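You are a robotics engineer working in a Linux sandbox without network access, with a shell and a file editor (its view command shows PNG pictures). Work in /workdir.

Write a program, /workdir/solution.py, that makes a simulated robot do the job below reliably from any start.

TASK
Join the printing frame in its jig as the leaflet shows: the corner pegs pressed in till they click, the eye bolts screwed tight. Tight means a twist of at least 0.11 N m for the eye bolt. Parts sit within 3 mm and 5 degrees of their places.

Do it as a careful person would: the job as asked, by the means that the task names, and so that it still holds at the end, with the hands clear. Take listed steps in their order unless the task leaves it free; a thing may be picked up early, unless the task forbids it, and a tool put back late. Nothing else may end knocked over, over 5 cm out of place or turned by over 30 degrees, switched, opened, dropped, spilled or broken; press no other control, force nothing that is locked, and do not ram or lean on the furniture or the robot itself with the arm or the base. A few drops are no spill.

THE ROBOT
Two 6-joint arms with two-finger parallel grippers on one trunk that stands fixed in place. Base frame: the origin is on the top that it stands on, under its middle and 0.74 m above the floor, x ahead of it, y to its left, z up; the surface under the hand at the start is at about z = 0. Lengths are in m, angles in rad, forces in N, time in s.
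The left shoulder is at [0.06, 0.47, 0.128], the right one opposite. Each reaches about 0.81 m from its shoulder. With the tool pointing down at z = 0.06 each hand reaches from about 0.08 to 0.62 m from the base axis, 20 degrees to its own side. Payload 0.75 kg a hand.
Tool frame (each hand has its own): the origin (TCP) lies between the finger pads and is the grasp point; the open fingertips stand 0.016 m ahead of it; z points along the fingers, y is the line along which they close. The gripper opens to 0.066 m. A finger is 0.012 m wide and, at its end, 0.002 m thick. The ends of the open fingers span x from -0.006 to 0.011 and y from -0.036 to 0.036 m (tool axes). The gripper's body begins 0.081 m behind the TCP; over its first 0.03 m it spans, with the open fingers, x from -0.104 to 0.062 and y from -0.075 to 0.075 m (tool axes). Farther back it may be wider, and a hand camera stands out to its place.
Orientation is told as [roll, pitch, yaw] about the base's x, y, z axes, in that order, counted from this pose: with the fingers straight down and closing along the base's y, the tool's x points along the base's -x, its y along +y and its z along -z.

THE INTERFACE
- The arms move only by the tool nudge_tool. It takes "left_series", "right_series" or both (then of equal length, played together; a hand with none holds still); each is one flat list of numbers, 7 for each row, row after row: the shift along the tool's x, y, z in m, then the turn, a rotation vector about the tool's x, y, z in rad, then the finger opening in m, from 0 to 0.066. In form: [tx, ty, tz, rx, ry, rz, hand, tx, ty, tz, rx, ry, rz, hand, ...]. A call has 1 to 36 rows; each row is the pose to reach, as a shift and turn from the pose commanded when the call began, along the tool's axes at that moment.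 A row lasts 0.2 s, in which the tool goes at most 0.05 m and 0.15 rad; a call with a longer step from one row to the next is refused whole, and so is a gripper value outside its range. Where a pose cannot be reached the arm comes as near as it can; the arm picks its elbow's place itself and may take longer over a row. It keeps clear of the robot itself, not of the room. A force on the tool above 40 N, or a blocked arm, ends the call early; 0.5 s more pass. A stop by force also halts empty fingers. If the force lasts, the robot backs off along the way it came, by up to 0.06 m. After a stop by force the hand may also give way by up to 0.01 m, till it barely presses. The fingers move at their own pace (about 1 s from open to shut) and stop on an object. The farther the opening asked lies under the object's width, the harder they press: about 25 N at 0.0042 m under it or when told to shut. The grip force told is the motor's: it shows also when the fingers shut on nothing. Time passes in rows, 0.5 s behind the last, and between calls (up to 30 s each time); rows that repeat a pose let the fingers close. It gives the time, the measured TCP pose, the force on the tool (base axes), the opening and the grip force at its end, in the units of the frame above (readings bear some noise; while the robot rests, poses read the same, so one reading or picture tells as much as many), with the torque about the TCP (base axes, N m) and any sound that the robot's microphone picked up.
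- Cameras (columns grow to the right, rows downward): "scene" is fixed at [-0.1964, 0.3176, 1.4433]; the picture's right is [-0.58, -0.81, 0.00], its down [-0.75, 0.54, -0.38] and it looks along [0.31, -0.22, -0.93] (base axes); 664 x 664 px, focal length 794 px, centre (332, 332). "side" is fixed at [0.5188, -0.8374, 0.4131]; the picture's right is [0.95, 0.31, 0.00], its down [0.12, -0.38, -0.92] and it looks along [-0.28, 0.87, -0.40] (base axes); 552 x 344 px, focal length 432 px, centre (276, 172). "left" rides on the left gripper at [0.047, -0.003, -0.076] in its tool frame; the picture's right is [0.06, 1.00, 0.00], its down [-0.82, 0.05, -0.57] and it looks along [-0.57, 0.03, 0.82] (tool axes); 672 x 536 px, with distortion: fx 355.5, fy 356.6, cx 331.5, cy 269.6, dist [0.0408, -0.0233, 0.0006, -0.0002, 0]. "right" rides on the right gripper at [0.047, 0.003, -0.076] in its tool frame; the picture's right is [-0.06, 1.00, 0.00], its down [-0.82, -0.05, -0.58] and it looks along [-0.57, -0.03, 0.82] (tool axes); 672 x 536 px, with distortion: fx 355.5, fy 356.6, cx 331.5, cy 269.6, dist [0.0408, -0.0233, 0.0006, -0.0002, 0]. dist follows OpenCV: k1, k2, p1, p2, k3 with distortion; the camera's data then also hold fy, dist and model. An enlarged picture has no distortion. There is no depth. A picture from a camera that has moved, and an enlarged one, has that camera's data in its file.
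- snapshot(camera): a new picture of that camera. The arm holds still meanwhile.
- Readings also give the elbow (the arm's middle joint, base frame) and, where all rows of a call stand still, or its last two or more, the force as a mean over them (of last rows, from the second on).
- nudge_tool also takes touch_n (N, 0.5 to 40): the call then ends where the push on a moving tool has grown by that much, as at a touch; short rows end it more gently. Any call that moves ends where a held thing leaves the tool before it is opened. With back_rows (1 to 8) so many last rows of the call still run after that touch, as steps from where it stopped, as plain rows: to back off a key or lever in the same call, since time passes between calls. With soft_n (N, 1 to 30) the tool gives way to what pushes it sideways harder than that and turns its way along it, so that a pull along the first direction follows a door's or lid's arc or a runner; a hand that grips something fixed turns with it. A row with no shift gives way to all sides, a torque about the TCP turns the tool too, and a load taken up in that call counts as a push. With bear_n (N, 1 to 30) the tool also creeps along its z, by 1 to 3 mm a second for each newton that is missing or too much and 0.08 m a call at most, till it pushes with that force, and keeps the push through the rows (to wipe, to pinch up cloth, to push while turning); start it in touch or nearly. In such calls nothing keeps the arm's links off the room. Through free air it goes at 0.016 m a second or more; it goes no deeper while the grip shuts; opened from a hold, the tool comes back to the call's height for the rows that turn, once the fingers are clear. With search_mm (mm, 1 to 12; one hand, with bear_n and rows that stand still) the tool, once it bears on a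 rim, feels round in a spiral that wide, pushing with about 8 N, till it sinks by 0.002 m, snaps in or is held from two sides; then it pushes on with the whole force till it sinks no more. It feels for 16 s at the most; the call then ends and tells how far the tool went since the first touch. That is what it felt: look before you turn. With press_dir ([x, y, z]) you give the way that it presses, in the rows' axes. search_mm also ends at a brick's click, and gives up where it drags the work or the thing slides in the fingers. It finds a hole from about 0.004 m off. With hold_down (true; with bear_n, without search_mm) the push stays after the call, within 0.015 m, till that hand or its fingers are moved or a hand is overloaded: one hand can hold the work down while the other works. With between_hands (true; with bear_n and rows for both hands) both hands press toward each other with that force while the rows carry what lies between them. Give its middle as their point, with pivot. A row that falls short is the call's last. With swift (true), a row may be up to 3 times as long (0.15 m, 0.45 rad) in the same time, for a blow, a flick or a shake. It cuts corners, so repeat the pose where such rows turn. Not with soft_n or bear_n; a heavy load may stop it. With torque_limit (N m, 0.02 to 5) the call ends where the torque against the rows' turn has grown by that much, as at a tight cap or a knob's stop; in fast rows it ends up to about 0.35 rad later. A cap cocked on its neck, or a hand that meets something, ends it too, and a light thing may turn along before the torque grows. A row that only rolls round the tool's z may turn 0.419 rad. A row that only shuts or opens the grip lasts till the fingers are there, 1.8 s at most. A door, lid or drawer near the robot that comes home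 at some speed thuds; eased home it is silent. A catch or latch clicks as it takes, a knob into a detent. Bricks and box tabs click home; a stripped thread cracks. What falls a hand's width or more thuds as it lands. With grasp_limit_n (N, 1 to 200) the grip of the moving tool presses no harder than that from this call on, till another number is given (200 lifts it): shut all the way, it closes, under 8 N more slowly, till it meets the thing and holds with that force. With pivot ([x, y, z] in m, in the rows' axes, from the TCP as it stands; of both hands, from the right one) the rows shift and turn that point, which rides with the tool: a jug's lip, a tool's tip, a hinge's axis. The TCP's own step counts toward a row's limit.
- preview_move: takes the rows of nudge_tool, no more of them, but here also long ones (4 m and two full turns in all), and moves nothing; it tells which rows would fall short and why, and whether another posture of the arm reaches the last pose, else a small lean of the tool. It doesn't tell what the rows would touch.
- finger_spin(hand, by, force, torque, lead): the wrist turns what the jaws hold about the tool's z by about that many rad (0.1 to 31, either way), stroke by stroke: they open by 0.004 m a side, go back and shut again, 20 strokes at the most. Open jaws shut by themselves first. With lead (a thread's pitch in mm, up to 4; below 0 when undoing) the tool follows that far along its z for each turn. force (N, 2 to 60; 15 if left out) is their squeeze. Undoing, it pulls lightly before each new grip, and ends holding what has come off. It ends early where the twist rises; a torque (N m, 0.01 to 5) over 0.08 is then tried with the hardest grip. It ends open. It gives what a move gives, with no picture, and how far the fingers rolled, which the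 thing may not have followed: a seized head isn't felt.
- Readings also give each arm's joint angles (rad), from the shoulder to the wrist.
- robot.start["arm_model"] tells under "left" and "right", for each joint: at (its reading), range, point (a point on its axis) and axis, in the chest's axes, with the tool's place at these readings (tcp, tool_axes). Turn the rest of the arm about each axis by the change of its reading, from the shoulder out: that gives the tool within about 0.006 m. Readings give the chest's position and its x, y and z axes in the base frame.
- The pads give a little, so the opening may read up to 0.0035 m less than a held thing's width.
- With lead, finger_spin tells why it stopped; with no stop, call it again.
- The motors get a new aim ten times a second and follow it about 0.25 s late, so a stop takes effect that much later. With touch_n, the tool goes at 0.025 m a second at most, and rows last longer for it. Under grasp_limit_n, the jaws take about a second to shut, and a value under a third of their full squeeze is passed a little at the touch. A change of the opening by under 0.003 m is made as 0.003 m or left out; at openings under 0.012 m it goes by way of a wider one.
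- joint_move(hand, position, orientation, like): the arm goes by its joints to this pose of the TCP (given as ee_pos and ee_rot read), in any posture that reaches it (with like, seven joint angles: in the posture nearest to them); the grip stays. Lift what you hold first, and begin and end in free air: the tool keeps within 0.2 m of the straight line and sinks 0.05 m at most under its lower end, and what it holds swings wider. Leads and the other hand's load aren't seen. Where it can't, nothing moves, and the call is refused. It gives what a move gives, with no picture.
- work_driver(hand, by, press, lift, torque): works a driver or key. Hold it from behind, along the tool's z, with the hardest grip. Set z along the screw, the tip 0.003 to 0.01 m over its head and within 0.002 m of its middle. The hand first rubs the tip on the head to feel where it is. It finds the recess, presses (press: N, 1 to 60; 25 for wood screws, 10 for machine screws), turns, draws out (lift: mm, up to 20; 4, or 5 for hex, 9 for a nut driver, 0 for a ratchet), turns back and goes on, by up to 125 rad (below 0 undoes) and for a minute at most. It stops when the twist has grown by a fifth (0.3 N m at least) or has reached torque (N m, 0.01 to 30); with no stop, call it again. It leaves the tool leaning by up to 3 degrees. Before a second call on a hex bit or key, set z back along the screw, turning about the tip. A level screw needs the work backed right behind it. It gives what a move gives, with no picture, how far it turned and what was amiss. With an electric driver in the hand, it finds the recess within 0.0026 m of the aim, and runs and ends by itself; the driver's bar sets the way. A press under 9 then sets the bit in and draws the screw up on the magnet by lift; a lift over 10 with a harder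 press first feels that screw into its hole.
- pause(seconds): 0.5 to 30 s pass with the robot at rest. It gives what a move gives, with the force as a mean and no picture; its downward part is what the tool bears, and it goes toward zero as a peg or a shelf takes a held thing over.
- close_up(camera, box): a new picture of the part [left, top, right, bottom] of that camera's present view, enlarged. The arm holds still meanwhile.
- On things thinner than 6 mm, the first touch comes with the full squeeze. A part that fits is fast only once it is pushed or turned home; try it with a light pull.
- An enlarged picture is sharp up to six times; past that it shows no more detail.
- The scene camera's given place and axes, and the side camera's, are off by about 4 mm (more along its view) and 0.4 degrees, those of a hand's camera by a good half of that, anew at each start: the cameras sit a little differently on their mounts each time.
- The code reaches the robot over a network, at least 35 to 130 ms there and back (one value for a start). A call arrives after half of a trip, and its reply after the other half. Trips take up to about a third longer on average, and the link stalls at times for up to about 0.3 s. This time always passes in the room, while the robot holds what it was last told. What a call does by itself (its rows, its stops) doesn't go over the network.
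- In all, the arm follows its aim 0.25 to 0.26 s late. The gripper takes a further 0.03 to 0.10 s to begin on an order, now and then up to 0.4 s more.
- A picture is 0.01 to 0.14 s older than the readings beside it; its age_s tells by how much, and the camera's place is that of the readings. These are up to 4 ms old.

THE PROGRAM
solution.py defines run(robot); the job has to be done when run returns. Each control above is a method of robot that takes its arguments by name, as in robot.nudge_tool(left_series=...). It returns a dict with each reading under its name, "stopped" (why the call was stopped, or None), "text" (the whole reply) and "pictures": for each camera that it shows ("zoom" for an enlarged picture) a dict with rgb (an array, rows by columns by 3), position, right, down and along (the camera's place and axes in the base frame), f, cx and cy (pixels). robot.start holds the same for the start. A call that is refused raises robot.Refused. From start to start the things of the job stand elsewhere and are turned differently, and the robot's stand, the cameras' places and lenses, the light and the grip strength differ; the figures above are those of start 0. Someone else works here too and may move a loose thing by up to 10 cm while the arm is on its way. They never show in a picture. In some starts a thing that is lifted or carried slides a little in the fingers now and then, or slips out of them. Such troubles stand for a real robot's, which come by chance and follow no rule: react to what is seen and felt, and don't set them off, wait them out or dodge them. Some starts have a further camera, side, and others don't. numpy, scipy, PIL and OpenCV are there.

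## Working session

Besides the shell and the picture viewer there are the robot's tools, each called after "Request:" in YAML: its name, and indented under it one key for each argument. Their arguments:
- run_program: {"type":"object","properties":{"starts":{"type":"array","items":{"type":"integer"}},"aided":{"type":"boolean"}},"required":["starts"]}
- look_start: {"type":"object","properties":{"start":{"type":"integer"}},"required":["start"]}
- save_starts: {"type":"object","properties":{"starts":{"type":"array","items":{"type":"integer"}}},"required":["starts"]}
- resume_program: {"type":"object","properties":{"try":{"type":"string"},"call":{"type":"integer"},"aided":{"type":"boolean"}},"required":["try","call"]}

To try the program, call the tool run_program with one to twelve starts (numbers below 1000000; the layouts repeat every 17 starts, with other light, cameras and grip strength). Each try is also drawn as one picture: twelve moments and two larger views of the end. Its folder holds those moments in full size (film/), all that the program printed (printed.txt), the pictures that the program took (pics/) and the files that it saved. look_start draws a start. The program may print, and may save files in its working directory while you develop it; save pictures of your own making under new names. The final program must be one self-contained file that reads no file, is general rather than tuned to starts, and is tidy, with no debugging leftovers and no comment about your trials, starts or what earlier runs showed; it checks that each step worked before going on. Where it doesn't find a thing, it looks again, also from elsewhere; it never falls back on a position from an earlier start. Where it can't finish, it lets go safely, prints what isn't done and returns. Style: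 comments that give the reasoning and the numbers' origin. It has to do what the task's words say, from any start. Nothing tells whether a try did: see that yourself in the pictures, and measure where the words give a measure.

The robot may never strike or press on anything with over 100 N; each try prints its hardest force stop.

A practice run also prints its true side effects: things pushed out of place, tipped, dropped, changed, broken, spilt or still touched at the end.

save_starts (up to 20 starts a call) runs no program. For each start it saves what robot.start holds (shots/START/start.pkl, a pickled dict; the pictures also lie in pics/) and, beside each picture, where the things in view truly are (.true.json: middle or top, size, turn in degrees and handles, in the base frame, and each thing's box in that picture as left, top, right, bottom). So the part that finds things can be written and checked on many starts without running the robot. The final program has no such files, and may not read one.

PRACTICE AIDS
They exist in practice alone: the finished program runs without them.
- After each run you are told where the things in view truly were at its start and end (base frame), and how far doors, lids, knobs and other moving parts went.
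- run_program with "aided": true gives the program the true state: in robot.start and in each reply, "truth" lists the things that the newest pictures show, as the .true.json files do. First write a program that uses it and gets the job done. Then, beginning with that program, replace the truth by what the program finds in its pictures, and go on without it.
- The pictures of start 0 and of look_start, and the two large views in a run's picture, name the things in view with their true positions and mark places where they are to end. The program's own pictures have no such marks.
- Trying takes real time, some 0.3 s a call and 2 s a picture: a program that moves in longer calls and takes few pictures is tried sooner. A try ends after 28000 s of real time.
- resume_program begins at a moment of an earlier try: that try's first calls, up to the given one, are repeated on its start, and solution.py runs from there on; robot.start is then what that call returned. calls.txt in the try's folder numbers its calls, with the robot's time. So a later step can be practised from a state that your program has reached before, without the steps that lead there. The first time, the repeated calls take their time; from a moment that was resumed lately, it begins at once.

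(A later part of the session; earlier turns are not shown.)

```bash
cd /workdir/dev; cat build.py; cat ed.py; cat parts/d_shapes.py 2>/dev/null || cat d_shapes.py
```

```text
import glob,sys
src=''.join(open(f).read() for f in sorted(glob.glob('/workdir/dev/parts/*.py')))
src=src.rstrip('\n')+'\n'
open('/workdir/dev/lib.py','w').write(src)
if len(sys.argv)>1:
    extra=open(sys.argv[1]).read() if sys.argv[1]!='final' else ''
    open('/workdir/solution.py','w').write(src+extra)
import glob,re
def rep(old,new,count=1):
    hits=[f for f in glob.glob('/workdir/dev/parts/*.py') if old in open(f).read()]
    assert len(hits)==1,(hits,old[:80])
    s=open(hits[0]).read();assert count==0 or s.count(old)==count,(s.count(old),old[:80])
    open(hits[0],'w').write(s.replace(old,new))
def redef(name,new,cls=None):
    """replace a def/class (top level, or a method of cls) by new text"""
    for f in glob.glob('/workdir/dev/parts/*.py'):
        s=open(f).read();start=0
        if cls:
            m=re.search(r'^class %s\b'%cls,s,re.M)
            if not m: continue
            start=m.start()
        ind='    ' if cls else ''
        m=re.compile(r'^(%s@\w+\n)?%s(def|class) %s\b'%(ind,ind,name),re.M).search(s,start)
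        if not m: continue
        e=re.compile(r'\n+(?=^ {0,%d}[^ \n])|\n*\Z'%len(ind),re.M).search(s,m.end())
        new=new.strip('\n')
        open(f,'w').write(s[:m.start()]+new+s[e.start():] if new else s[:m.start()]+s[e.end():]);return
    raise KeyError(name)

# ---------------------------------------------------------------- shapes, and fitting them
# Each solid gives its distance field and the edges that an eye may see, as rows of
# [point, direction of the edge, direction out of the solid], all in the thing's own axes.

LEVEL = np.array([0.003, 0.003, 1e-5, 1e-5, 1e-5, 0.03])  # the slack of a thing that lies flat


def best_of(fits):
    return max(fits, key=lambda fit: fit[1])


def circle(count):
    angle = (np.arange(count) + 0.5) * 2 * np.pi / count
    return np.stack([np.cos(angle), np.sin(angle), 0 * angle], 1)


def line_edge(a, b, outward, spacing):
    count = max(2, int(norm(np.subtract(b, a)) / spacing))
    points = a + np.outer((np.arange(count) + 0.5) / count, np.subtract(b, a))
    return np.c_[points, np.tile(np.r_[unit(np.subtract(b, a)), outward], (count, 1))]


def box_corners(low, high):
    return np.array([[x, y, z] for x in (low[0], high[0]) for y in (low[1], high[1])
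                     for z in (low[2], high[2])], float)


class Block:
    """Only the edges of its top are used: those at its foot drown in contact shadow."""

    def __init__(self, a, b, sides=(X, -X, Y, -Y)):
        self.middle, self.half = np.add(a, b) / 2, np.abs(np.subtract(b, a)) / 2
        self.corners = box_corners(a, b)
        rows = []
        for side in sides:
            centre, along = self.middle + (side + Z) * self.half, np.cross(Z, side) * self.half
            rows.append(line_edge(centre - along, centre + along, side, 0.004))
        self.rows = np.vstack(rows)

    def distance(self, points):
        d = np.abs(points - self.middle) - self.half
        return norm(np.maximum(d, 0), axis=-1) + np.minimum(d.max(-1), 0)

    def top_at(self, x):
        return (self.middle[2] + self.half[2]) * (abs(x - self.middle[0]) < self.half[0])

    def edges(self, eye):
        return self.rows


class Rod:
    """A convex body of revolution about z, given by its profile as (z, radius) pairs."""

    def __init__(self, *profile):
        self.z, self.r = np.array(profile).T
        self.corners = np.vstack([circle(12) * r + Z * z for z, r in profile])
        # The faces from bottom to top: their normals as (outward, upward), and their offsets.
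        self.faces = np.vstack([(0, -1), unit(np.c_[np.diff(self.z), -np.diff(self.r)]), (0, 1)])
        self.offsets = (self.faces * np.c_[self.r, self.z][np.r_[0, :len(self.z)]]).sum(1)

    def distance(self, points):
        section = np.stack([np.hypot(points[..., 0], points[..., 1]), points[..., 2]], -1)
        return (section @ self.faces.T - self.offsets).max(-1)

    def skin(self, spacing):
        return revolved([(self.z[0], 0), *zip(self.z, self.r), (self.z[-1], 0)], spacing)

    def edges(self, eye):
        rows, aside = [], np.hypot(*eye[:2])
        for k, (z, r) in enumerate(zip(self.z, self.r)):
            # A rim is outline where just one of its two faces is turned to the eye.
            n, faces = circle(int(r / 0.00022)), self.faces[k:k + 2]
            facing = np.outer(n @ eye, faces[:, 0]) + eye[2] * faces[:, 1] > self.offsets[k:k + 2]
            n = n[facing[:, 0] != facing[:, 1]]
            outward, upward = faces.sum(0)
            rows.append(np.c_[n * r + Z * z, np.cross(Z, n), n * outward + Z * upward])
            grazing = self.offsets[k] - eye[2] * faces[0, 1]
            if k and z - self.z[k - 1] > 0.002 and abs(grazing) < aside * faces[0, 0]:
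                spread = np.arccos(grazing / aside / faces[0, 0])
                for way in (-1, 1):
                    n = turn(Z * (heading(eye) + way * spread))[:, 0]
                    rows.append(line_edge(n * self.r[k - 1] + Z * self.z[k - 1], n * r + Z * z,
                                          n * faces[0, 0] + Z * faces[0, 1], 0.0013))
        return np.vstack(rows)


class Ring:
    """A torus in the x-z plane."""

    def __init__(self, height, radius, wire):
        self.middle, self.radius, self.wire = Z * height, radius, wire
        rim = self.middle + circle(12)[:, [0, 2, 1]] * (radius + wire)
        self.corners = np.vstack([rim + Y * wire, rim - Y * wire])

    def distance(self, points):
        p = points - self.middle
        return np.hypot(np.hypot(p[..., 0], p[..., 2]) - self.radius, p[..., 1]) - self.wire

    def skin(self, spacing):
        section = circle(20)[np.r_[:20, 0], 1::-1] * self.wire + (0, self.radius)
        return revolved(section, spacing)[:, [0, 2, 1, 3, 5, 4]] + np.r_[self.middle, 0, 0, 0]

    def edges(self, eye):
        out = circle(36)[:, [0, 2, 1]]
        core, along = self.middle + out * self.radius, np.cross(out, Y)
        n = unit(np.cross(along, eye - core))
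        return np.vstack([np.c_[core + way * n * self.wire, along, way * n] for way in (1, -1)])


class Shape:
    """Solids, round holes in their tops as (x, y, z, radius), and whether it is all black."""
    # How far it may have slid along, and turned about, the axes of a hand that holds it.
    GRIPPED = (0.003, 0.0007, 0.003, 0.02, 0.1, 0.02)
    # The merit below which a fit is false, and that from which no other attitude need be tried.
    LEAST, SURE = 0.68, 1.0

    def __init__(self, solids, holes=(), black=False):
        self.solids, self.black = solids, black
        self.holes = np.array(holes, float).reshape(-1, 4)
        self.corners = np.vstack([solid.corners for solid in solids])
        self.middle = (self.corners.min(0) + self.corners.max(0)) / 2
        self.radius = norm(self.corners - self.middle, axis=1).max()
        spread = np.vstack([self.corners * (share, 1, 1) for share in (1, 0.8, 0.5, 0.2)])
        self.balls = np.c_[spread, np.zeros(len(spread))]  # points all over it, for collisions

    def distance(self, points):
        return np.min([solid.distance(points) for solid in self.solids], 0)

    def edges(self, eye):
        """Visible edges; a last column is 1 where the inner side is known to be the darker."""
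        rows = np.vstack([solid.edges(eye) for solid in self.solids])
        rows = np.c_[rows, np.full(len(rows), float(self.black))]
        n = circle(20)
        rows = np.vstack([rows] + [np.c_[hole[:3] + n * hole[3], np.cross(Z, n), n, np.ones(20)]
                                   for hole in self.holes])
        steps = np.r_[0, np.geomspace(0.001, 0.04, 14)]
        if self.black:  # black on black doesn't show either
            steps = np.r_[steps, -steps]
        sight = rows[:, :3] + steps[:, None, None] * unit(eye - rows[:, :3])
        return rows[self.distance(sight).min(0) > -0.0002]

    def in_sight(self, T, view):
        return view.look_at(carry(T, self.balls[None, :, :3]))[1].mean()

    def at_rest(self):
        return np.eye(4)

    def underside(self):
        grid = ground_grid((-1, -1), (1.01, 1.01), 0.1, -1).reshape(-1, 3) * (0.95, 0.85, 1)
        return np.vstack([block.middle + grid * block.half for block in self.solids])

    def grounded(self, R):
        """Its pose when turned by R, with its middle over the origin and its lowest point at 0."""
        T = pose(R) @ shift(-self.middle)
        return shift(-Z * carry(T, self.corners)[:, 2].min()) @ T

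    def likenesses(self, T):
        """Poses that a fit may have mistaken for one another."""
        return [T]

    def leans(self, T):
        """Whether it lies otherwise than on level ground."""
        return False

    def slack(self, askew):
        return LEVEL + askew * np.array([0, 0, 0.004, 0.15, 0.15, 0])

    def refit(self, start, views):
        """Like fit; but where it leans or suits poorly, it is sought in all attitudes."""
        askew = self.leans(start)
        fit = self.fit(self.fit(start, views, self.slack(askew))[0], views, self.slack(askew))
        if askew or fit[1] < self.SURE:
            other = self.find(views, start, True)
            return other if other[1] > fit[1] + 0.1 * (not askew) else fit
        return fit

    def fit_held(self, start, views, slack):
        return self.fit(start, views, slack)

    def fit(self, start, views, slack):
        """Its pose near start, a merit (1 leaves no doubt: for wood, 60 % of the edges met), and
        the share of it that is in sight."""
        T, met, sighted = fit_edges(self, start, views, slack)
        return T, met / 0.6, sighted


class Bar(Shape):
    """A bar that is dropped may land on any of its four long faces."""
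    LEAST, SURE = 1.15, 1.42  # even with the wrong face up, 80 % of its edges may be met

    def __init__(self, blocks, holes):
        super().__init__(blocks, holes)
        # For each quarter turn: the axes in which it then stands level, and its shape in them.
        self.faces = [(np.eye(4), Shape(blocks, holes))]
        for quarter in (1, 2, 3):
            T = self.grounded(turn(X * quarter * np.pi / 2))
            rolled = [Block(*carry(T, block.corners[[0, -1]])) for block in blocks]
            through = [(x, 0, max(block.top_at(x) for block in rolled), r)
                       for x, _, _, r in holes if quarter == 2]
            self.faces.append((inv(T), Shape(rolled, through)))

    def quarter(self, T):
        return int(round(np.arctan2(T[2, 1], T[2, 2]) / (np.pi / 2)))

    def leans(self, T):
        return between(T[2, :3] @ self.faces[self.quarter(T)][0][:3, :3], Z) > 0.02

    def likenesses(self, T):
        """Its long edges outvote its ends and holes, so a fit may be off along them."""
        return [T @ shift(X * along) for along in (0, 0.006, -0.006, 0.012, -0.012)]

    def find(self, views, near, askew):
        """The best fit from poses round near, with each face up, and nearer or farther."""
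        along, slack, fits = near[:3, 0], self.slack(askew), []
        sight = unit(views[-1].eye - near[:3, 3])
        steps = [np.r_[sight * depth, along * roll + np.cross(Z, along) * pitch]
                 for depth in np.arange(-2, 4) * 0.007
                 for roll in (0, 0.3, -0.3) for pitch in (0, 0.07, -0.07)]
        for quarter in range(4):
            centred = near @ shift(self.middle) @ pose(turn(X * quarter * np.pi / 2))
            starts = [nudged(centred, step) @ shift(-self.middle) for step in steps]
            T = best_of(self.fit(start, views, slack) for start in starts)[0]
            fits += [self.fit(start, views, slack) for start in self.likenesses(T)]
        return best_of(fits)

    def fit(self, start, views, slack):
        axes, shape = self.faces[self.quarter(start)]
        T, merit, sighted = shape.fit(start @ axes, views, slack)
        return T @ inv(axes), merit, sighted


class Rims:
    """The rims of dark holes, or of screws' heads, given as rows of (x, y, z, radius)."""
    middle = np.zeros(3)

    def __init__(self, circles, dark=True):
        n = circle(40)
        self.rows = np.vstack([np.c_[(x, y, z) + n * radius, np.cross(Z, n), n, [dark] * len(n)]
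                               for x, y, z, radius in circles])

    def edges(self, eye):
        return self.rows

    def fit(self, start, views, slack, reach=0.002):
        """The best fit from start, and from up to reach round about it."""
        steps = ground_grid((-reach, -reach), (reach + 0.001, reach + 0.001), 0.002).reshape(-1, 3)
        return best_of(fit_edges(self, start, views, slack, first=step)
                       for step in sorted(steps, key=norm))


ROUGH, FINE = 0.001, 0.0005  # pixel sizes for seeking and for fitting small parts


class Cutout(View):
    """The part of a view round a point, resampled to cell metres a pixel."""

    def __init__(self, view, middle, radius, cell):
        self.cell, zoom, half = cell, view.scale(middle) * cell, int(radius / cell)
        pixels = view.project(middle) + ground_grid((-half, -half), (half, half), 1)[..., :2] * zoom
        self.seen = view.sample(pixels)[1]
        colours = np.mean([view.sample(pixels + 0.4 * zoom * way[:2])[0] for way in circle(4)], 0)
        super().__init__(colours, view.focal / zoom, (view.centre - pixels[0, 0]) / zoom, view.T)

    def best_shift(self, pattern, template, reach):
        """The shift in pixels at which the template explains most of the pattern, and how much."""
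        template = np.float32(template[reach:-reach, reach:-reach])
        gain = (2 * cv2.matchTemplate(np.float32(pattern), template, cv2.TM_CCORR)
                - cv2.matchTemplate(np.float32(self.seen), template ** 2, cv2.TM_CCORR))
        _, best, _, at = cv2.minMaxLoc(gain)
        return np.subtract(at, reach), best


def revolved(profile, spacing):
    """Rows of [point, normal times area] all over a body of revolution about z."""
    rows = []
    for a, b in zip(np.array(profile), np.array(profile)[1:]):
        steps = int(np.ceil(norm(b - a) / spacing))
        for z, r in a + np.outer(np.arange(steps) + 0.5, b - a) / steps:
            n = circle(int(np.ceil(2 * np.pi * r / spacing)))
            dz, dr = (b - a) / steps * 2 * np.pi * r / len(n)
            rows.append(np.c_[n * r + Z * z, n * dz - Z * dr])
    return np.vstack(rows)


class SmallPart(Shape):
    """A peg or a bolt. It may lie any way, so it is sought by drawing it whole, in a few kinds
    of shading, and comparing their best blend with the picture."""

    def __init__(self, solids, black):
        super().__init__(solids, black=black)
        self.head, self.skins = Shape(solids[1:], black=black), {}
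        for cell in (ROUGH, FINE):
            skin = np.vstack([solid.skin(0.8 * cell) for solid in solids])
            self.skins[cell] = skin[self.distance(skin[:, :3]) > -0.0002]

    def lying(self, mark, yaw, rise=0.0, roll=0.0):
        """Its pose on its side, with its head toward yaw and raised by rise more than usual."""
< truncated lines 327-367 >
...set for offset, _ in peaks], 0)
            discord = norm(offsets - J @ solve @ offsets)
            score = sum(score for _, score in peaks) / (1 + (discord / 5) ** 2)
            ranked.append((score, shift(solve @ offsets) @ T))
        return [T for _, T in sorted(ranked, key=lambda entry: -entry[0])[:count]]

    def find(self, views, near, askew):
        """The best fit with its mark within a centimetre of where it is in the pose near."""
        poses = [self.lying(carry(near, Z * self.MARK), yaw, *lean)
                 for yaw in headings(15) for lean in (self.LEANS if askew else [(0, 0)])]
        starts = self.search(views, poses, 0.011, 3 + 2 * askew)
        return best_of(self.fit(T, views, self.slack(askew)) for T in starts)

    def leans(self, T):
        return np.hypot(T[2, 2] - np.sin(self.RISE), 0 if self.black else T[2, 0]) > 0.22

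    def slack(self, askew):
        return np.array([0.003, 0.003, 0.001, 0.07, 0.07, 0.15]) * (3 if askew else 1)


class Peg(SmallPart):
    SHANK, HEAD, LENGTH = 0.022, 0.028, 0.034  # from its tip
    MARK = 0.021  # where it catches the eye: the middle of its dark patch
    ENTRY = 0.015  # it slides 16 mm into its hole, through both bars, before it has to be pressed
    HOLE = 0.0055  # its hole's radius
    RISE, HEAD_HEIGHT = rad(11), 0.010  # as it lies on its tip and its head's rim
    BLEND = np.eye(7)[0]
    LEANS = [(rise, 0) for rise in rad((-101, -60, -40, -20, 0, 22, 48, 79))]
    # How a hand may take it: its tilts, and (where on the axis, turned by, width, cost). Beside a
    # wall, only the shank or the two ends can be got at.
    TILTS = (0, 0.3, -0.3, 0.55, -0.45, -0.55, -0.65)
    SITES = [(HEAD, 0, 0.018, 0), (0.012, 0, 0.01, 1), (0.017, np.pi / 2, 0.035, 1.5)]

    def __init__(self):
        super().__init__([Rod((0, 0.004), (0.001, 0.0049), (0.024, 0.0049)),
                          Rod((0.022, 0.0089), (0.033, 0.0089), (0.034, 0.008))], black=True)

    def pattern(self, cutout):
        """How like each pixel is to the darkest, greyest spot near the middle that is 9 mm wide.
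        Shadows may be darker, but they are narrower and keep the ground's hue."""
        wide = cv2.morphologyEx(blur(cutout.rgb, 1), cv2.MORPH_CLOSE, disc(0.004 / cutout.cell))
        away = np.hypot(*(np.indices(cutout.seen.shape) - len(cutout.seen) // 2)) * cutout.cell
        colours, barred = opponents(wide).reshape(-1, 3), (~cutout.seen | (away > 0.012)).ravel()
        black = colours[(colours[:, 0] + 4 * norm(colours[:, 1:], axis=1) + 99 * barred).argmin()]
        unlike = (opponents(cutout.rgb) - black) / (0.8, 0.13, 0.2)
        return np.exp(-(unlike ** 2).sum(-1, keepdims=True) ** 2) * cutout.seen[..., None]

    def fit(self, start, views, slack):
        """Black plastic has a crisp outline. A merit of 1 (80 % of it met) leaves no doubt.

        The fit may settle on the shadow's edge instead, so a poor one is begun again near by.
        """
        fits = []
        for step in (np.zeros(3), *circle(6) @ views[0].T[:3, :3].T * 0.0025):
            T, met, sighted = fit_edges(self, start, views, slack, first=step)
            fits.append((T, met / 0.8 * min(1, sighted / 0.5), sighted))
            if fits[-1][1] > 1.1:
                break
        return best_of(fits)


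class EyeBolt(SmallPart):
    SHANK, HEAD, LENGTH = 0.0135, 0.0317, 0.046  # from its tip
    MARK = HEAD
    ENTRY = 0.008  # its thread takes hold some 7 mm down the insert
    HOLE, EYE = 0.0033, 0.028  # the insert's radius, and the width of its eye
    RISE, HEAD_HEIGHT = rad(-10), 0.0066  # as it lies on its collar and its eye
    BLEND = np.array([0.22, -0.2, -0.23, -0.15, 0.8, -0.1, -1.4])  # its usual shading
    GRIPPED = (0.002, 0.0007, 0.0015, 0.06, 0.1, 0.06)
    LEANS = list(itertools.product((-1.1, -0.7, -0.3, 0.1, 0.5), (-1, -0.5, 0, 0.5, 1, 1.6)))
    TILTS = (0, 0.3, -0.3, 0.55, -0.55, -0.7, -0.75)
    SITES = [(HEAD, 0, EYE, 0), (HEAD, 0.6, EYE, 0.8), (HEAD, -0.6, EYE, 0.8), (0.006, 0, 0.005, 1)]

    def __init__(self):
        super().__init__([Rod((0, 0.0018), (0.0013, 0.0029), (0.015, 0.0029)),
                          Rod((self.SHANK, 0.0078), (0.0153, 0.0076), (0.0195, 0.0042)),
                          Ring(self.HEAD, 0.0112, 0.0031)], black=False)

    def likenesses(self, T):
        """The eye is round, so a fit may get it right and yet lay the shank on its shadow."""
        return [T @ pose(turn(Y * angle), Z * self.HEAD) @ shift(-Z * self.HEAD)
                for angle in (0, 0.1, -0.1, 0.2, -0.2, 0.32, -0.32)]

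    fit_held = Shape.fit  # between the black fingers it mirrors them, and has an outline

    def refit(self, start, views):
        """Its shading and its outline may each mislead, but seldom both; so both are to judge."""
        slack = self.slack(False)
        starts = [start, *self.likenesses(super().refit(start, views)[0])]
        fits = [self.fit(T, views, slack) for T in starts]
        return best_of((T, (merit + self.fit_held(T, views, slack / 3)[1]) / 2, sighted)
                       for T, merit, sighted in fits)

    def pattern(self, cutout):
        """What stands out from a median twice as wide as its wire: that takes away the ground and
        the straight edges of bigger things. Contrasts over 30 % count for little more."""
        ground = median(cutout.rgb, cutout.seen, 0.016 / cutout.cell)
        return np.tanh((opponents(cutout.rgb) - opponents(ground)) / 0.3) * cutout.seen[..., None]

    def fit(self, start, views, slack):
        """Polished steel mirrors the bench, so its outline fades and its glints pose as edges:
        it is fitted by drawing, in the blend of shadings that suits best. A merit of 1 (the usual
        blend explains 42 % of the light and dark) leaves no doubt."""
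        if start[2, 2] > 0.9:
            return super().fit(start, views, slack)
        basis = np.diag(slack) if np.ndim(slack) == 1 else np.asarray(slack)
        centred, back = start @ shift(self.middle), shift(-self.middle)
        cutouts = [Cutout(view, centred[:3, 3], 0.03, FINE) for view in views]
        patterns, x = [self.pattern(cutout) for cutout in cutouts], np.zeros(basis.shape[1])
        probes = np.diag(0.0004 / norm(basis.T * (1, 1, 1, 0.015, 0.015, 0.015), axis=1))
        for soft in (3, 3, 2, 2, 1.5, 1.2):
            information, pull, merits = np.eye(len(x)), -x, []
            for cutout, pattern in zip(cutouts, patterns):
                drawn = [self.shadings(nudged(centred, basis @ (x + step)) @ back, cutout, soft)
                         for step in (0 * x, *probes, *-probes)]
                near = grow(drawn[0][..., 0] > 0.2, 6) & cutout.seen
                layers, pattern = drawn[0][near], blur(pattern, soft - 0.5)[near]
                solve = np.linalg.solve(layers.T @ layers + 40 * np.eye(layers.shape[1]), layers.T)
                usual, light = layers @ self.BLEND, pattern[:, 0]
                blend = np.outer(self.BLEND, X) + solve @ (pattern - np.outer(usual, X))
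                miss = pattern - layers @ blend
                J = np.stack([(a[near] - b[near]) @ blend / (2 * size) for a, b, size
                              in zip(drawn[1:], drawn[1 + len(x):], probes.diagonal())])
                J = (J - 0.7 * layers @ (solve @ J)).reshape(len(x), -1)
                # The pattern is good to 0.2, and some 25 neighbouring pixels share their errors.
                w = 1 / (1 + (miss.ravel() / 0.3) ** 2) / (25 * 0.2 ** 2)
                information, pull = information + J * w @ J.T, pull + J * w @ miss.ravel()
                merits.append((usual @ light, usual @ usual, light @ light + 0.02 * len(light)))
            x += np.linalg.solve(information, pull)
        T, (shared, expected, present) = nudged(centred, basis @ x) @ back, np.sum(merits, 0)
        sighted = max(self.in_sight(T, view) for view in views)
        explained = shared * abs(shared) / (expected * present + 1)
        return T, explained / 0.42 * min(1, sighted / 0.75), sighted


def edge_field(rgb, hidden):
    """Edge directions as complex numbers of the doubled angle, faint and strong ones alike."""
    logs = np.log(blur(rgb.astype(np.float32), 0.9) + 15)
    slope = cv2.Sobel(logs, -1, 1, 0) + 1j * cv2.Sobel(logs, -1, 0, 1)
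    field = (slope ** 2).sum(-1) * ~grow(hidden, 2)
    return field / (np.abs(field) + 0.15)


def seek_edges(view, points, along, outward, polar, reach):
    """Look for the best colour step across each edge, up to reach pixels to either side.

    Gives the pixel found, the edge's normal in the picture, the step's strength (0 where
    there is none) and whether the edge is in sight at all.
    """
    pixels = view.project(points)
    normal = unit(view.project(points + along * 1e-4) - pixels)[:, ::-1] * (1, -1)
    facing = ((view.project(points + outward * 1e-4) - pixels) * normal).sum(1)
    normal *= np.where(facing < 0, -1, 1)[:, None]
    offsets = np.arange(-np.ceil(reach) - 2, np.ceil(reach) + 2.1, 0.5)
    across = pixels[:, None] + offsets[:, None] * normal[:, None]
    colours, seen = view.sample(across)
    for way in (-1.2, 1.2):  # three scan lines side by side tame the sensor's grain
        colours += view.sample(across + way * (normal[:, ::-1] * (1, -1))[:, None])[0]
    slope = ndimage.gaussian_filter1d(np.log(colours + 60), 1.6, axis=1, order=1)
    strength = np.where(polar[:, None] > 0, slope.sum(-1) / np.sqrt(3), norm(slope, axis=-1))
    peak = (strength >= np.roll(strength, 1, 1)) & (strength > np.roll(strength, -1, 1))
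    peak &= ndimage.minimum_filter1d(seen, 7, axis=1) & (np.abs(offsets) <= reach)
    merit = np.where(peak, strength, 0)
    k = np.clip((np.minimum(merit, 0.2) * np.exp(-(offsets / reach) ** 2)).argmax(1), 1,
                len(offsets) - 2)
    i = np.arange(len(k))
    a, b, c = strength[i, k - 1], strength[i, k], strength[i, k + 1]
    offset = offsets[k] + 0.25 * np.clip((c - a) / np.maximum(2 * b - a - c, 1e-6), -1, 1)
    middle = len(offsets) // 2
    sighted = seen[:, middle - 3:middle + 4].all(1)
    return pixels + offset[:, None] * normal, normal, merit[i, k], sighted


def fit_edges(shape, start, views, slack, reaches=(0.003, 0.002, 0.0012, 0.0008, 0.0008),
              first=(0, 0, 0)):
    """Pull a shape's edges onto the pictures' edges, looking less far (reaches, m) each round.

    slack is how far the pose may be from start (one sigma): a 6 x n matrix whose columns are
    steps of the shape's middle as for nudged(), or just its diagonal. Gives the pose, the share
    of the edges in sight that were met, and the share that is in sight in the best view.
    """
    basis = np.diag(slack) if np.ndim(slack) == 1 else np.asarray(slack)
    centred, back = start @ shift(shape.middle), shift(-shape.middle)
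    shifts = basis[:3]
    x = np.linalg.solve(shifts.T @ shifts + 1e-6 * np.eye(basis.shape[1]), shifts.T @ first)
    for reach in reaches:
        T = nudged(centred, basis @ x) @ back
        middle, rows, sighted, share = carry(T, shape.middle), [], 0, 0
        for view in views:
            edges = shape.edges(carry(inv(T), view.eye))
            points, scale = carry(T, edges[:, :3]), view.scale(middle)
            found, normal, strength, seen = seek_edges(
                view, points, edges[:, 3:6] @ T[:3, :3].T, edges[:, 6:9] @ T[:3, :3].T,
                edges[:, 9], max(reach * scale, 2.0))
            pixels = view.project(points)
            pull = np.stack([((view.project(points + 1e-5 * axis) - pixels) * normal).sum(1)
                             for axis in np.eye(3)], 1) / 1e-5
            miss = ((found - pixels) * normal).sum(1)
            # An edge is good to half a pixel, and the model to a quarter of a millimetre.
            noise = np.hypot(0.5, 0.00025 * scale)
            block = np.c_[np.c_[pull, np.cross(points - middle, pull)] @ basis, miss] / noise
            weight = np.clip((strength - 0.008) / 0.02, 0, 1) * seen
            rows.append(np.c_[block, weight])
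            sighted, share = sighted + seen.sum(), max(share, seen.mean())
        rows = np.vstack(rows)
        J, miss, weight = rows[:, :-2], rows[:, -2], rows[:, -1]
        step = np.zeros_like(x)
        for width in (max(1.5, reach / 0.0005), max(1.5, reach / 0.001), max(1.2, reach / 0.0015)):
            # Neighbouring edge points share their errors, so four count as one.
            w = 0.25 * weight / (1 + ((miss - J @ step) / width) ** 2) ** 2
            step = np.linalg.solve(J.T @ (J * w[:, None]) + np.eye(len(x)), J.T @ (w * miss) - x)
        x += step
    met = (weight * (np.abs(miss - J @ step) < 1.5)).sum()
    return nudged(centred, basis @ x) @ back, met / max(sighted, 1), share


# The parts, measured in enlarged pictures. Bars, holders and the jig have their origin under
# their middle and their length along x; pegs and bolts have it at their tip and z to their head.
BOARD, STOP, BAR, LAP, WIDTH = 0.012, 0.028, 0.024, 0.012, 0.030
TOP = BOARD + BAR  # of the joined frame
SCREWS = Rims([(x, y, BOARD + 0.001, 0.0035) for x in (-0.05, 0.05) for y in (-0.04, 0.04)], False)


def long_bar(inserts):
    ends = [Block((way * 0.09, -0.015, 0), (way * 0.12, 0.015, LAP), (way * X, Y, -Y))
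            for way in (1, -1)]
    return Bar([Block((-0.09, -0.015, 0), (0.09, 0.015, BAR))] + ends,
               [(x, 0, LAP, Peg.HOLE) for x in (0.105, -0.105)]
               + [(x, 0, BAR, EyeBolt.HOLE) for x in inserts])


def jig_shape():
    solids = [Block((-0.145, -0.115, 0), (0.145, 0.115, BOARD))]
    for corner in box_corners((-1, -1, 1), (1, 1, 1))[::2]:
        x, y = corner[0] * X, corner[1] * Y
        solids += [Block(corner * (0.121, 0.045, BOARD), corner * (0.133, 0.103, STOP), (x, y, -y)),
                   Block(corner * (0.075, 0.091, BOARD), corner * (0.121, 0.103, STOP), (-x, y))]
    return Shape(solids)


SHAPES = {
    "pale bar": long_bar(()),
    "dark bar": long_bar((0.05, -0.05)),
    "short bar": Bar([Block((-0.09, -0.015, LAP), (0.09, 0.015, BAR)),
                      Block((-0.06, -0.015, 0), (0.06, 0.015, BAR), (Y,))],
                     [(x, 0, BAR, Peg.HOLE) for x in (0.075, -0.075)]),
    "peg holder": Bar([Block((-0.1, -0.02, 0), (0.1, 0.02, 0.03))],
                      [(x, 0, 0.03, 0.0058) for x in (0.075, -0.075, 0.025, -0.025)]),
    "bolt holder": Bar([Block((-0.06, -0.02, 0), (0.06, 0.02, 0.024))],
                       [(x, 0, 0.024, 0.0038) for x in (0.0325, -0.0325)]),
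    "peg": Peg(),
    "bolt": EyeBolt(),
    "jig": jig_shape(),
    # Obstacles, drawn generously. The leaflet's y runs up its face; the mast leans back.
    "leaflet": Shape([Block((-0.225, 0, -0.012), (0.225, 0.345, 0.006)),
                      Block((-0.235, 0.04, 0), (0.235, 0.345, 0.018))]),
    "mast": Shape([Rod((0, 0.065), (0.1, 0.065), (0.6, 0.05))]),
    "stand": Shape([Rod((0, 0.12), (0.02, 0.12)), Rod((0, 0.085), (0.16, 0.085))]),
    "clutter": Shape([Rod((0, 0.075), (0.1, 0.075))]),
}
```

```bash
cd /workdir/dev; sed -n 296,350p parts/d_shapes.py; cat t_lean.py; cat t_set.py
```

```text
    def lying(self, mark, yaw, rise=0.0, roll=0.0):
        """Its pose on its side, with its head toward yaw and raised by rise more than usual."""
        R = turn(Z * yaw) @ turn(-Y * (self.RISE + rise)) @ np.array([Y, Z, X]).T @ turn(Z * roll)
        return pose(R, mark) @ shift(-Z * self.MARK)

    def at_rest(self):
        return self.lying(Z * self.HEAD_HEIGHT, 0) @ shift(Z * (self.MARK - self.HEAD))

    def shadings(self, T, cutout, soft):
        """Pictures of it: plain, the shank alone, the x, y and z of the direction that it mirrors,
        the ceiling lamp's glint, and the shadow round it."""
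        skin, size = self.skins[cutout.cell], len(cutout.seen)
        sight = unit(cutout.eye - carry(T, self.middle))
        skin = skin[skin[:, 3:] @ (sight @ T[:3, :3]) > 0]
        points, area = carry(T, skin[:, :3]), skin[:, 3:] @ T[:3, :3].T
        shank = skin[:, 2] < self.SHANK
        u, v = np.clip(cutout.project(points).round(), 0, size - 1).astype(int).T
        at, near = v * size + u, points @ sight
        nearest = np.full(size * size, -np.inf)
        np.maximum.at(nearest, at, near)
        cover = area @ sight / cutout.cell ** 2 * (near > nearest[at] - 0.003)
        normal = unit(area)
        mirrored = 2 * (normal @ sight)[:, None] * normal - sight
        glint = (1 - 0.5 * shank) / (1 + np.exp((0.8 - mirrored[:, 2]) / 0.06))
        kinds = [1, shank, *mirrored.T, glint]
        layers = np.stack([np.bincount(at, cover * kind, size * size) for kind in kinds], -1)
        layers = blur(layers.reshape(size, size, -1).astype(np.float32), soft)
        shadow = blur(layers[..., 0], 0.002 / cutout.cell) * (1 - layers[..., 0])
        return np.dstack([layers, shadow])

    def search(self, views, poses, reach, count):
        """Slide each of the poses across each view by up to reach; gives those that suit best."""
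        mark, n, ranked = carry(poses[0], Z * self.MARK), int(reach / ROUGH), []
        cutouts = [Cutout(view, mark, self.MARK + 0.004 + reach, ROUGH) for view in views]
        patterns = [self.pattern(cutout)[..., 0] for cutout in cutouts]
        # Pixels for each metre of a shift. The last row keeps a height that one view leaves open.
        J = np.vstack([(c.project(mark + ROUGH * np.eye(3)) - c.project(mark)).T for c in cutouts]
                      + [0.05 * Z]) / ROUGH
        solve = np.linalg.pinv(J)
        for T in poses:
            peaks = [cutout.best_shift(pattern, self.shadings(T, cutout, 1) @ self.BLEND * 0.8, n)
                     for cutout, pattern in zip(cutouts, patterns)]
            offsets = np.append([offset for offset, _ in peaks], 0)
            discord = norm(offsets - J @ solve @ offsets)
            score = sum(score for _, score in peaks) / (1 + (discord / 5) ** 2)
            ranked.append((score, shift(solve @ offsets) @ T))
        return [T for _, T in sorted(ranked, key=lambda entry: -entry[0])[:count]]

    def find(self, views, near, askew):
        """The best fit with its mark within a centimetre of where it is in the pose near."""
        poses = [self.lying(carry(near, Z * self.MARK), yaw, *lean)
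                 for yaw in headings(15) for lean in (self.LEANS if askew else [(0, 0)])]
        starts = self.search(views, poses, 0.011, 3 + 2 * askew)
        return best_of(self.fit(T, views, self.slack(askew)) for T in starts)
"""leaning bolts: plan crops (one view) and close looks (two views)"""
from ds import *
from multiprocessing import Pool
cv2.setNumThreads(1);sh=SHAPES['bolt']
def crop(v,m,r):
    c=np.maximum(v.project(m).astype(int)-r,0);w=View(v.rgb[c[1]:c[1]+2*r,c[0]:c[0]+2*r].copy(),v.focal,v.centre-c,v.T);w.hidden=v.hidden[c[1]:c[1]+2*r,c[0]:c[0]+2*r].copy();return w
def crops(n):
    d=pickle.load(open(f'/workdir/data/set/{n}.pkl','rb'))
    if d['first']!=n and n[:3]!='038' or n=='K12': return []
    plan,room,truth,d=get(n);room.things=[t for t in truth if t.kind not in SMALL];out=[]
    tones=Tones(plan.without(room.bodies(things=room.fixed),1));px=small_spots(tones,tones.plan.hidden==0)['bolt']
    for t in truth:
        if t.kind=='bolt' and t.middle[2]<.04 and len(px) and (d['first']==n or abs(t.T[2,2]+.17)>.15):
            H=plan.on_plane(px,.0116);k=norm(H-carry(t.T,Z*sh.HEAD),axis=1).argmin();h=plan.on_plane(px[k],.0116+room.ground.height(H[k]))
            near=Thing('bolt',sh.lying(h,0))
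            if norm(h-t.middle)<.03: out.append((n,[crop(room.sight(plan,near),t.middle,130)],near.T,t.T))
    return out
def looks():
    out=[];rng=np.random.default_rng(0)
    for d in allv('0[34][3-90]_*','ex bolt'):
        n=d['f'].split('/')[3].replace('start','')+'/'+d['f'][-7:-4]
        if n=='040_104/001': out.append((n,d['views'],d['T0'],[t.T for t in get('040_104_01')[2] if t.kind=='bolt' and t.middle[2]>.012][0]))
        elif sh.leans(d['T']) and sh.fit_held(d['T'],d['views'],sh.slack(0)/3)[1]>1: out.append((n,d['views'],shift(rng.normal(0,.003,3))@d['T'],d['T']))
    return out
def one(c):
    n,vs,T0,Tt=c;t=time.process_time();T,m,_=sh.find(vs,T0,True)
    return T,m,norm((carry(T,sh.middle)-carry(Tt,sh.middle))[:2])*1e3,between(T[:3,2],Tt[:3,2]),time.process_time()-t
if __name__=='__main__':
    f='../data/lean.pkl'
    if not os.path.exists(f): pickle.dump(sum(Pool(2).map(crops,NAMES),[])+looks(),open(f,'wb'))
    C=pickle.load(open(f,'rb'));R=Pool(2).map(one,C);M=np.array([r[1:] for r in R]);bad=(M[:,1]>4.5)|(M[:,2]>.4)
    two=np.array(['/' in c[0] for c in C]);lean=np.array([abs(c[3][2,2]+.17)>.15 for c in C])
    for name,s in(('plan lean',~two&lean),('looks',two)): print(name,s.sum(),'bad',bad[s].sum(),'merit good',np.percentile(M[s&~bad,0],(0,10,50)),'bad',M[s&bad,0],'t %.1f'%M[s,3].mean())
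    ims=[cv2.putText(overlay(c[1][0],sh,r[0],180,1.3),'%s %.2f'%(c[0],r[1]),(3,12),0,.4,(255,255,0)) for c,r,b in zip(C,R,bad) if b]
    if ims: sheet(ims[:28],7)
from ds import *
from multiprocessing import Pool
cv2.setNumThreads(1)
def one(n):
    plan,room,truth,d=get(n);t0=time.process_time()
    if d['first']!=n:
        p0,r0,tr0,_=get(d['first']);r0.things=tr0;room.ground.plan=p0.without(r0.bodies(),4)
        P=list(places(room.jig.T))
        room.things=[t for t in truth if 'holder' in t.kind or any(p.kind==t.kind and norm((p.T[:3,3]-t.middle)[:2])<.004 for p in P)]
    old=list(room.things);room.spot(plan)
    if d['first']==n: room.finish_chart()
    out='%s %.0fs %s'%(n,time.process_time()-t0,''.join('clutter%s'%t.middle[:2] for t in room.fixed[4:]));ims=[]
    for t in room.things[len(old):]:
        o=min((o for o in truth if o.kind==t.kind),key=lambda o:norm(o.middle-t.middle));e=norm(o.middle-t.middle)*1e3;ax=2*(t.kind in SMALL);a=between(t.T[:3,ax],o.T[:3,ax]);a=a if ax else min(a,np.pi-a)
        if e>3 or t.merit<1 or t.askew: out+=' | %s%s m%.2f e%.0f a%.2f'%(t.kind,'*'*bool(t.askew),t.merit,e,a);ims.append(cv2.putText(overlay(plan,t.shape,t.T,200,1.3),n,(3,12),0,.4,(255,255,0)))
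    for o in truth:
        if all(t.kind!=o.kind or norm(o.middle-t.middle)>.015 for t in room.things): out+=' | MISSED %s %s'%(o.kind,o.middle.round(3));ims.append(cv2.putText(overlay(plan,o.shape,o.T,200,1.3),n+' missed',(3,12),0,.4,(255,255,0)))
    return out,ims
with Pool(2) as p:
    I=[]
    for r,ims in p.imap(one,[n for n in NAMES if any(n.startswith(a) for a in sys.argv[1:])]): print(r);I+=ims
if I: sheet(I[:28],7)
```

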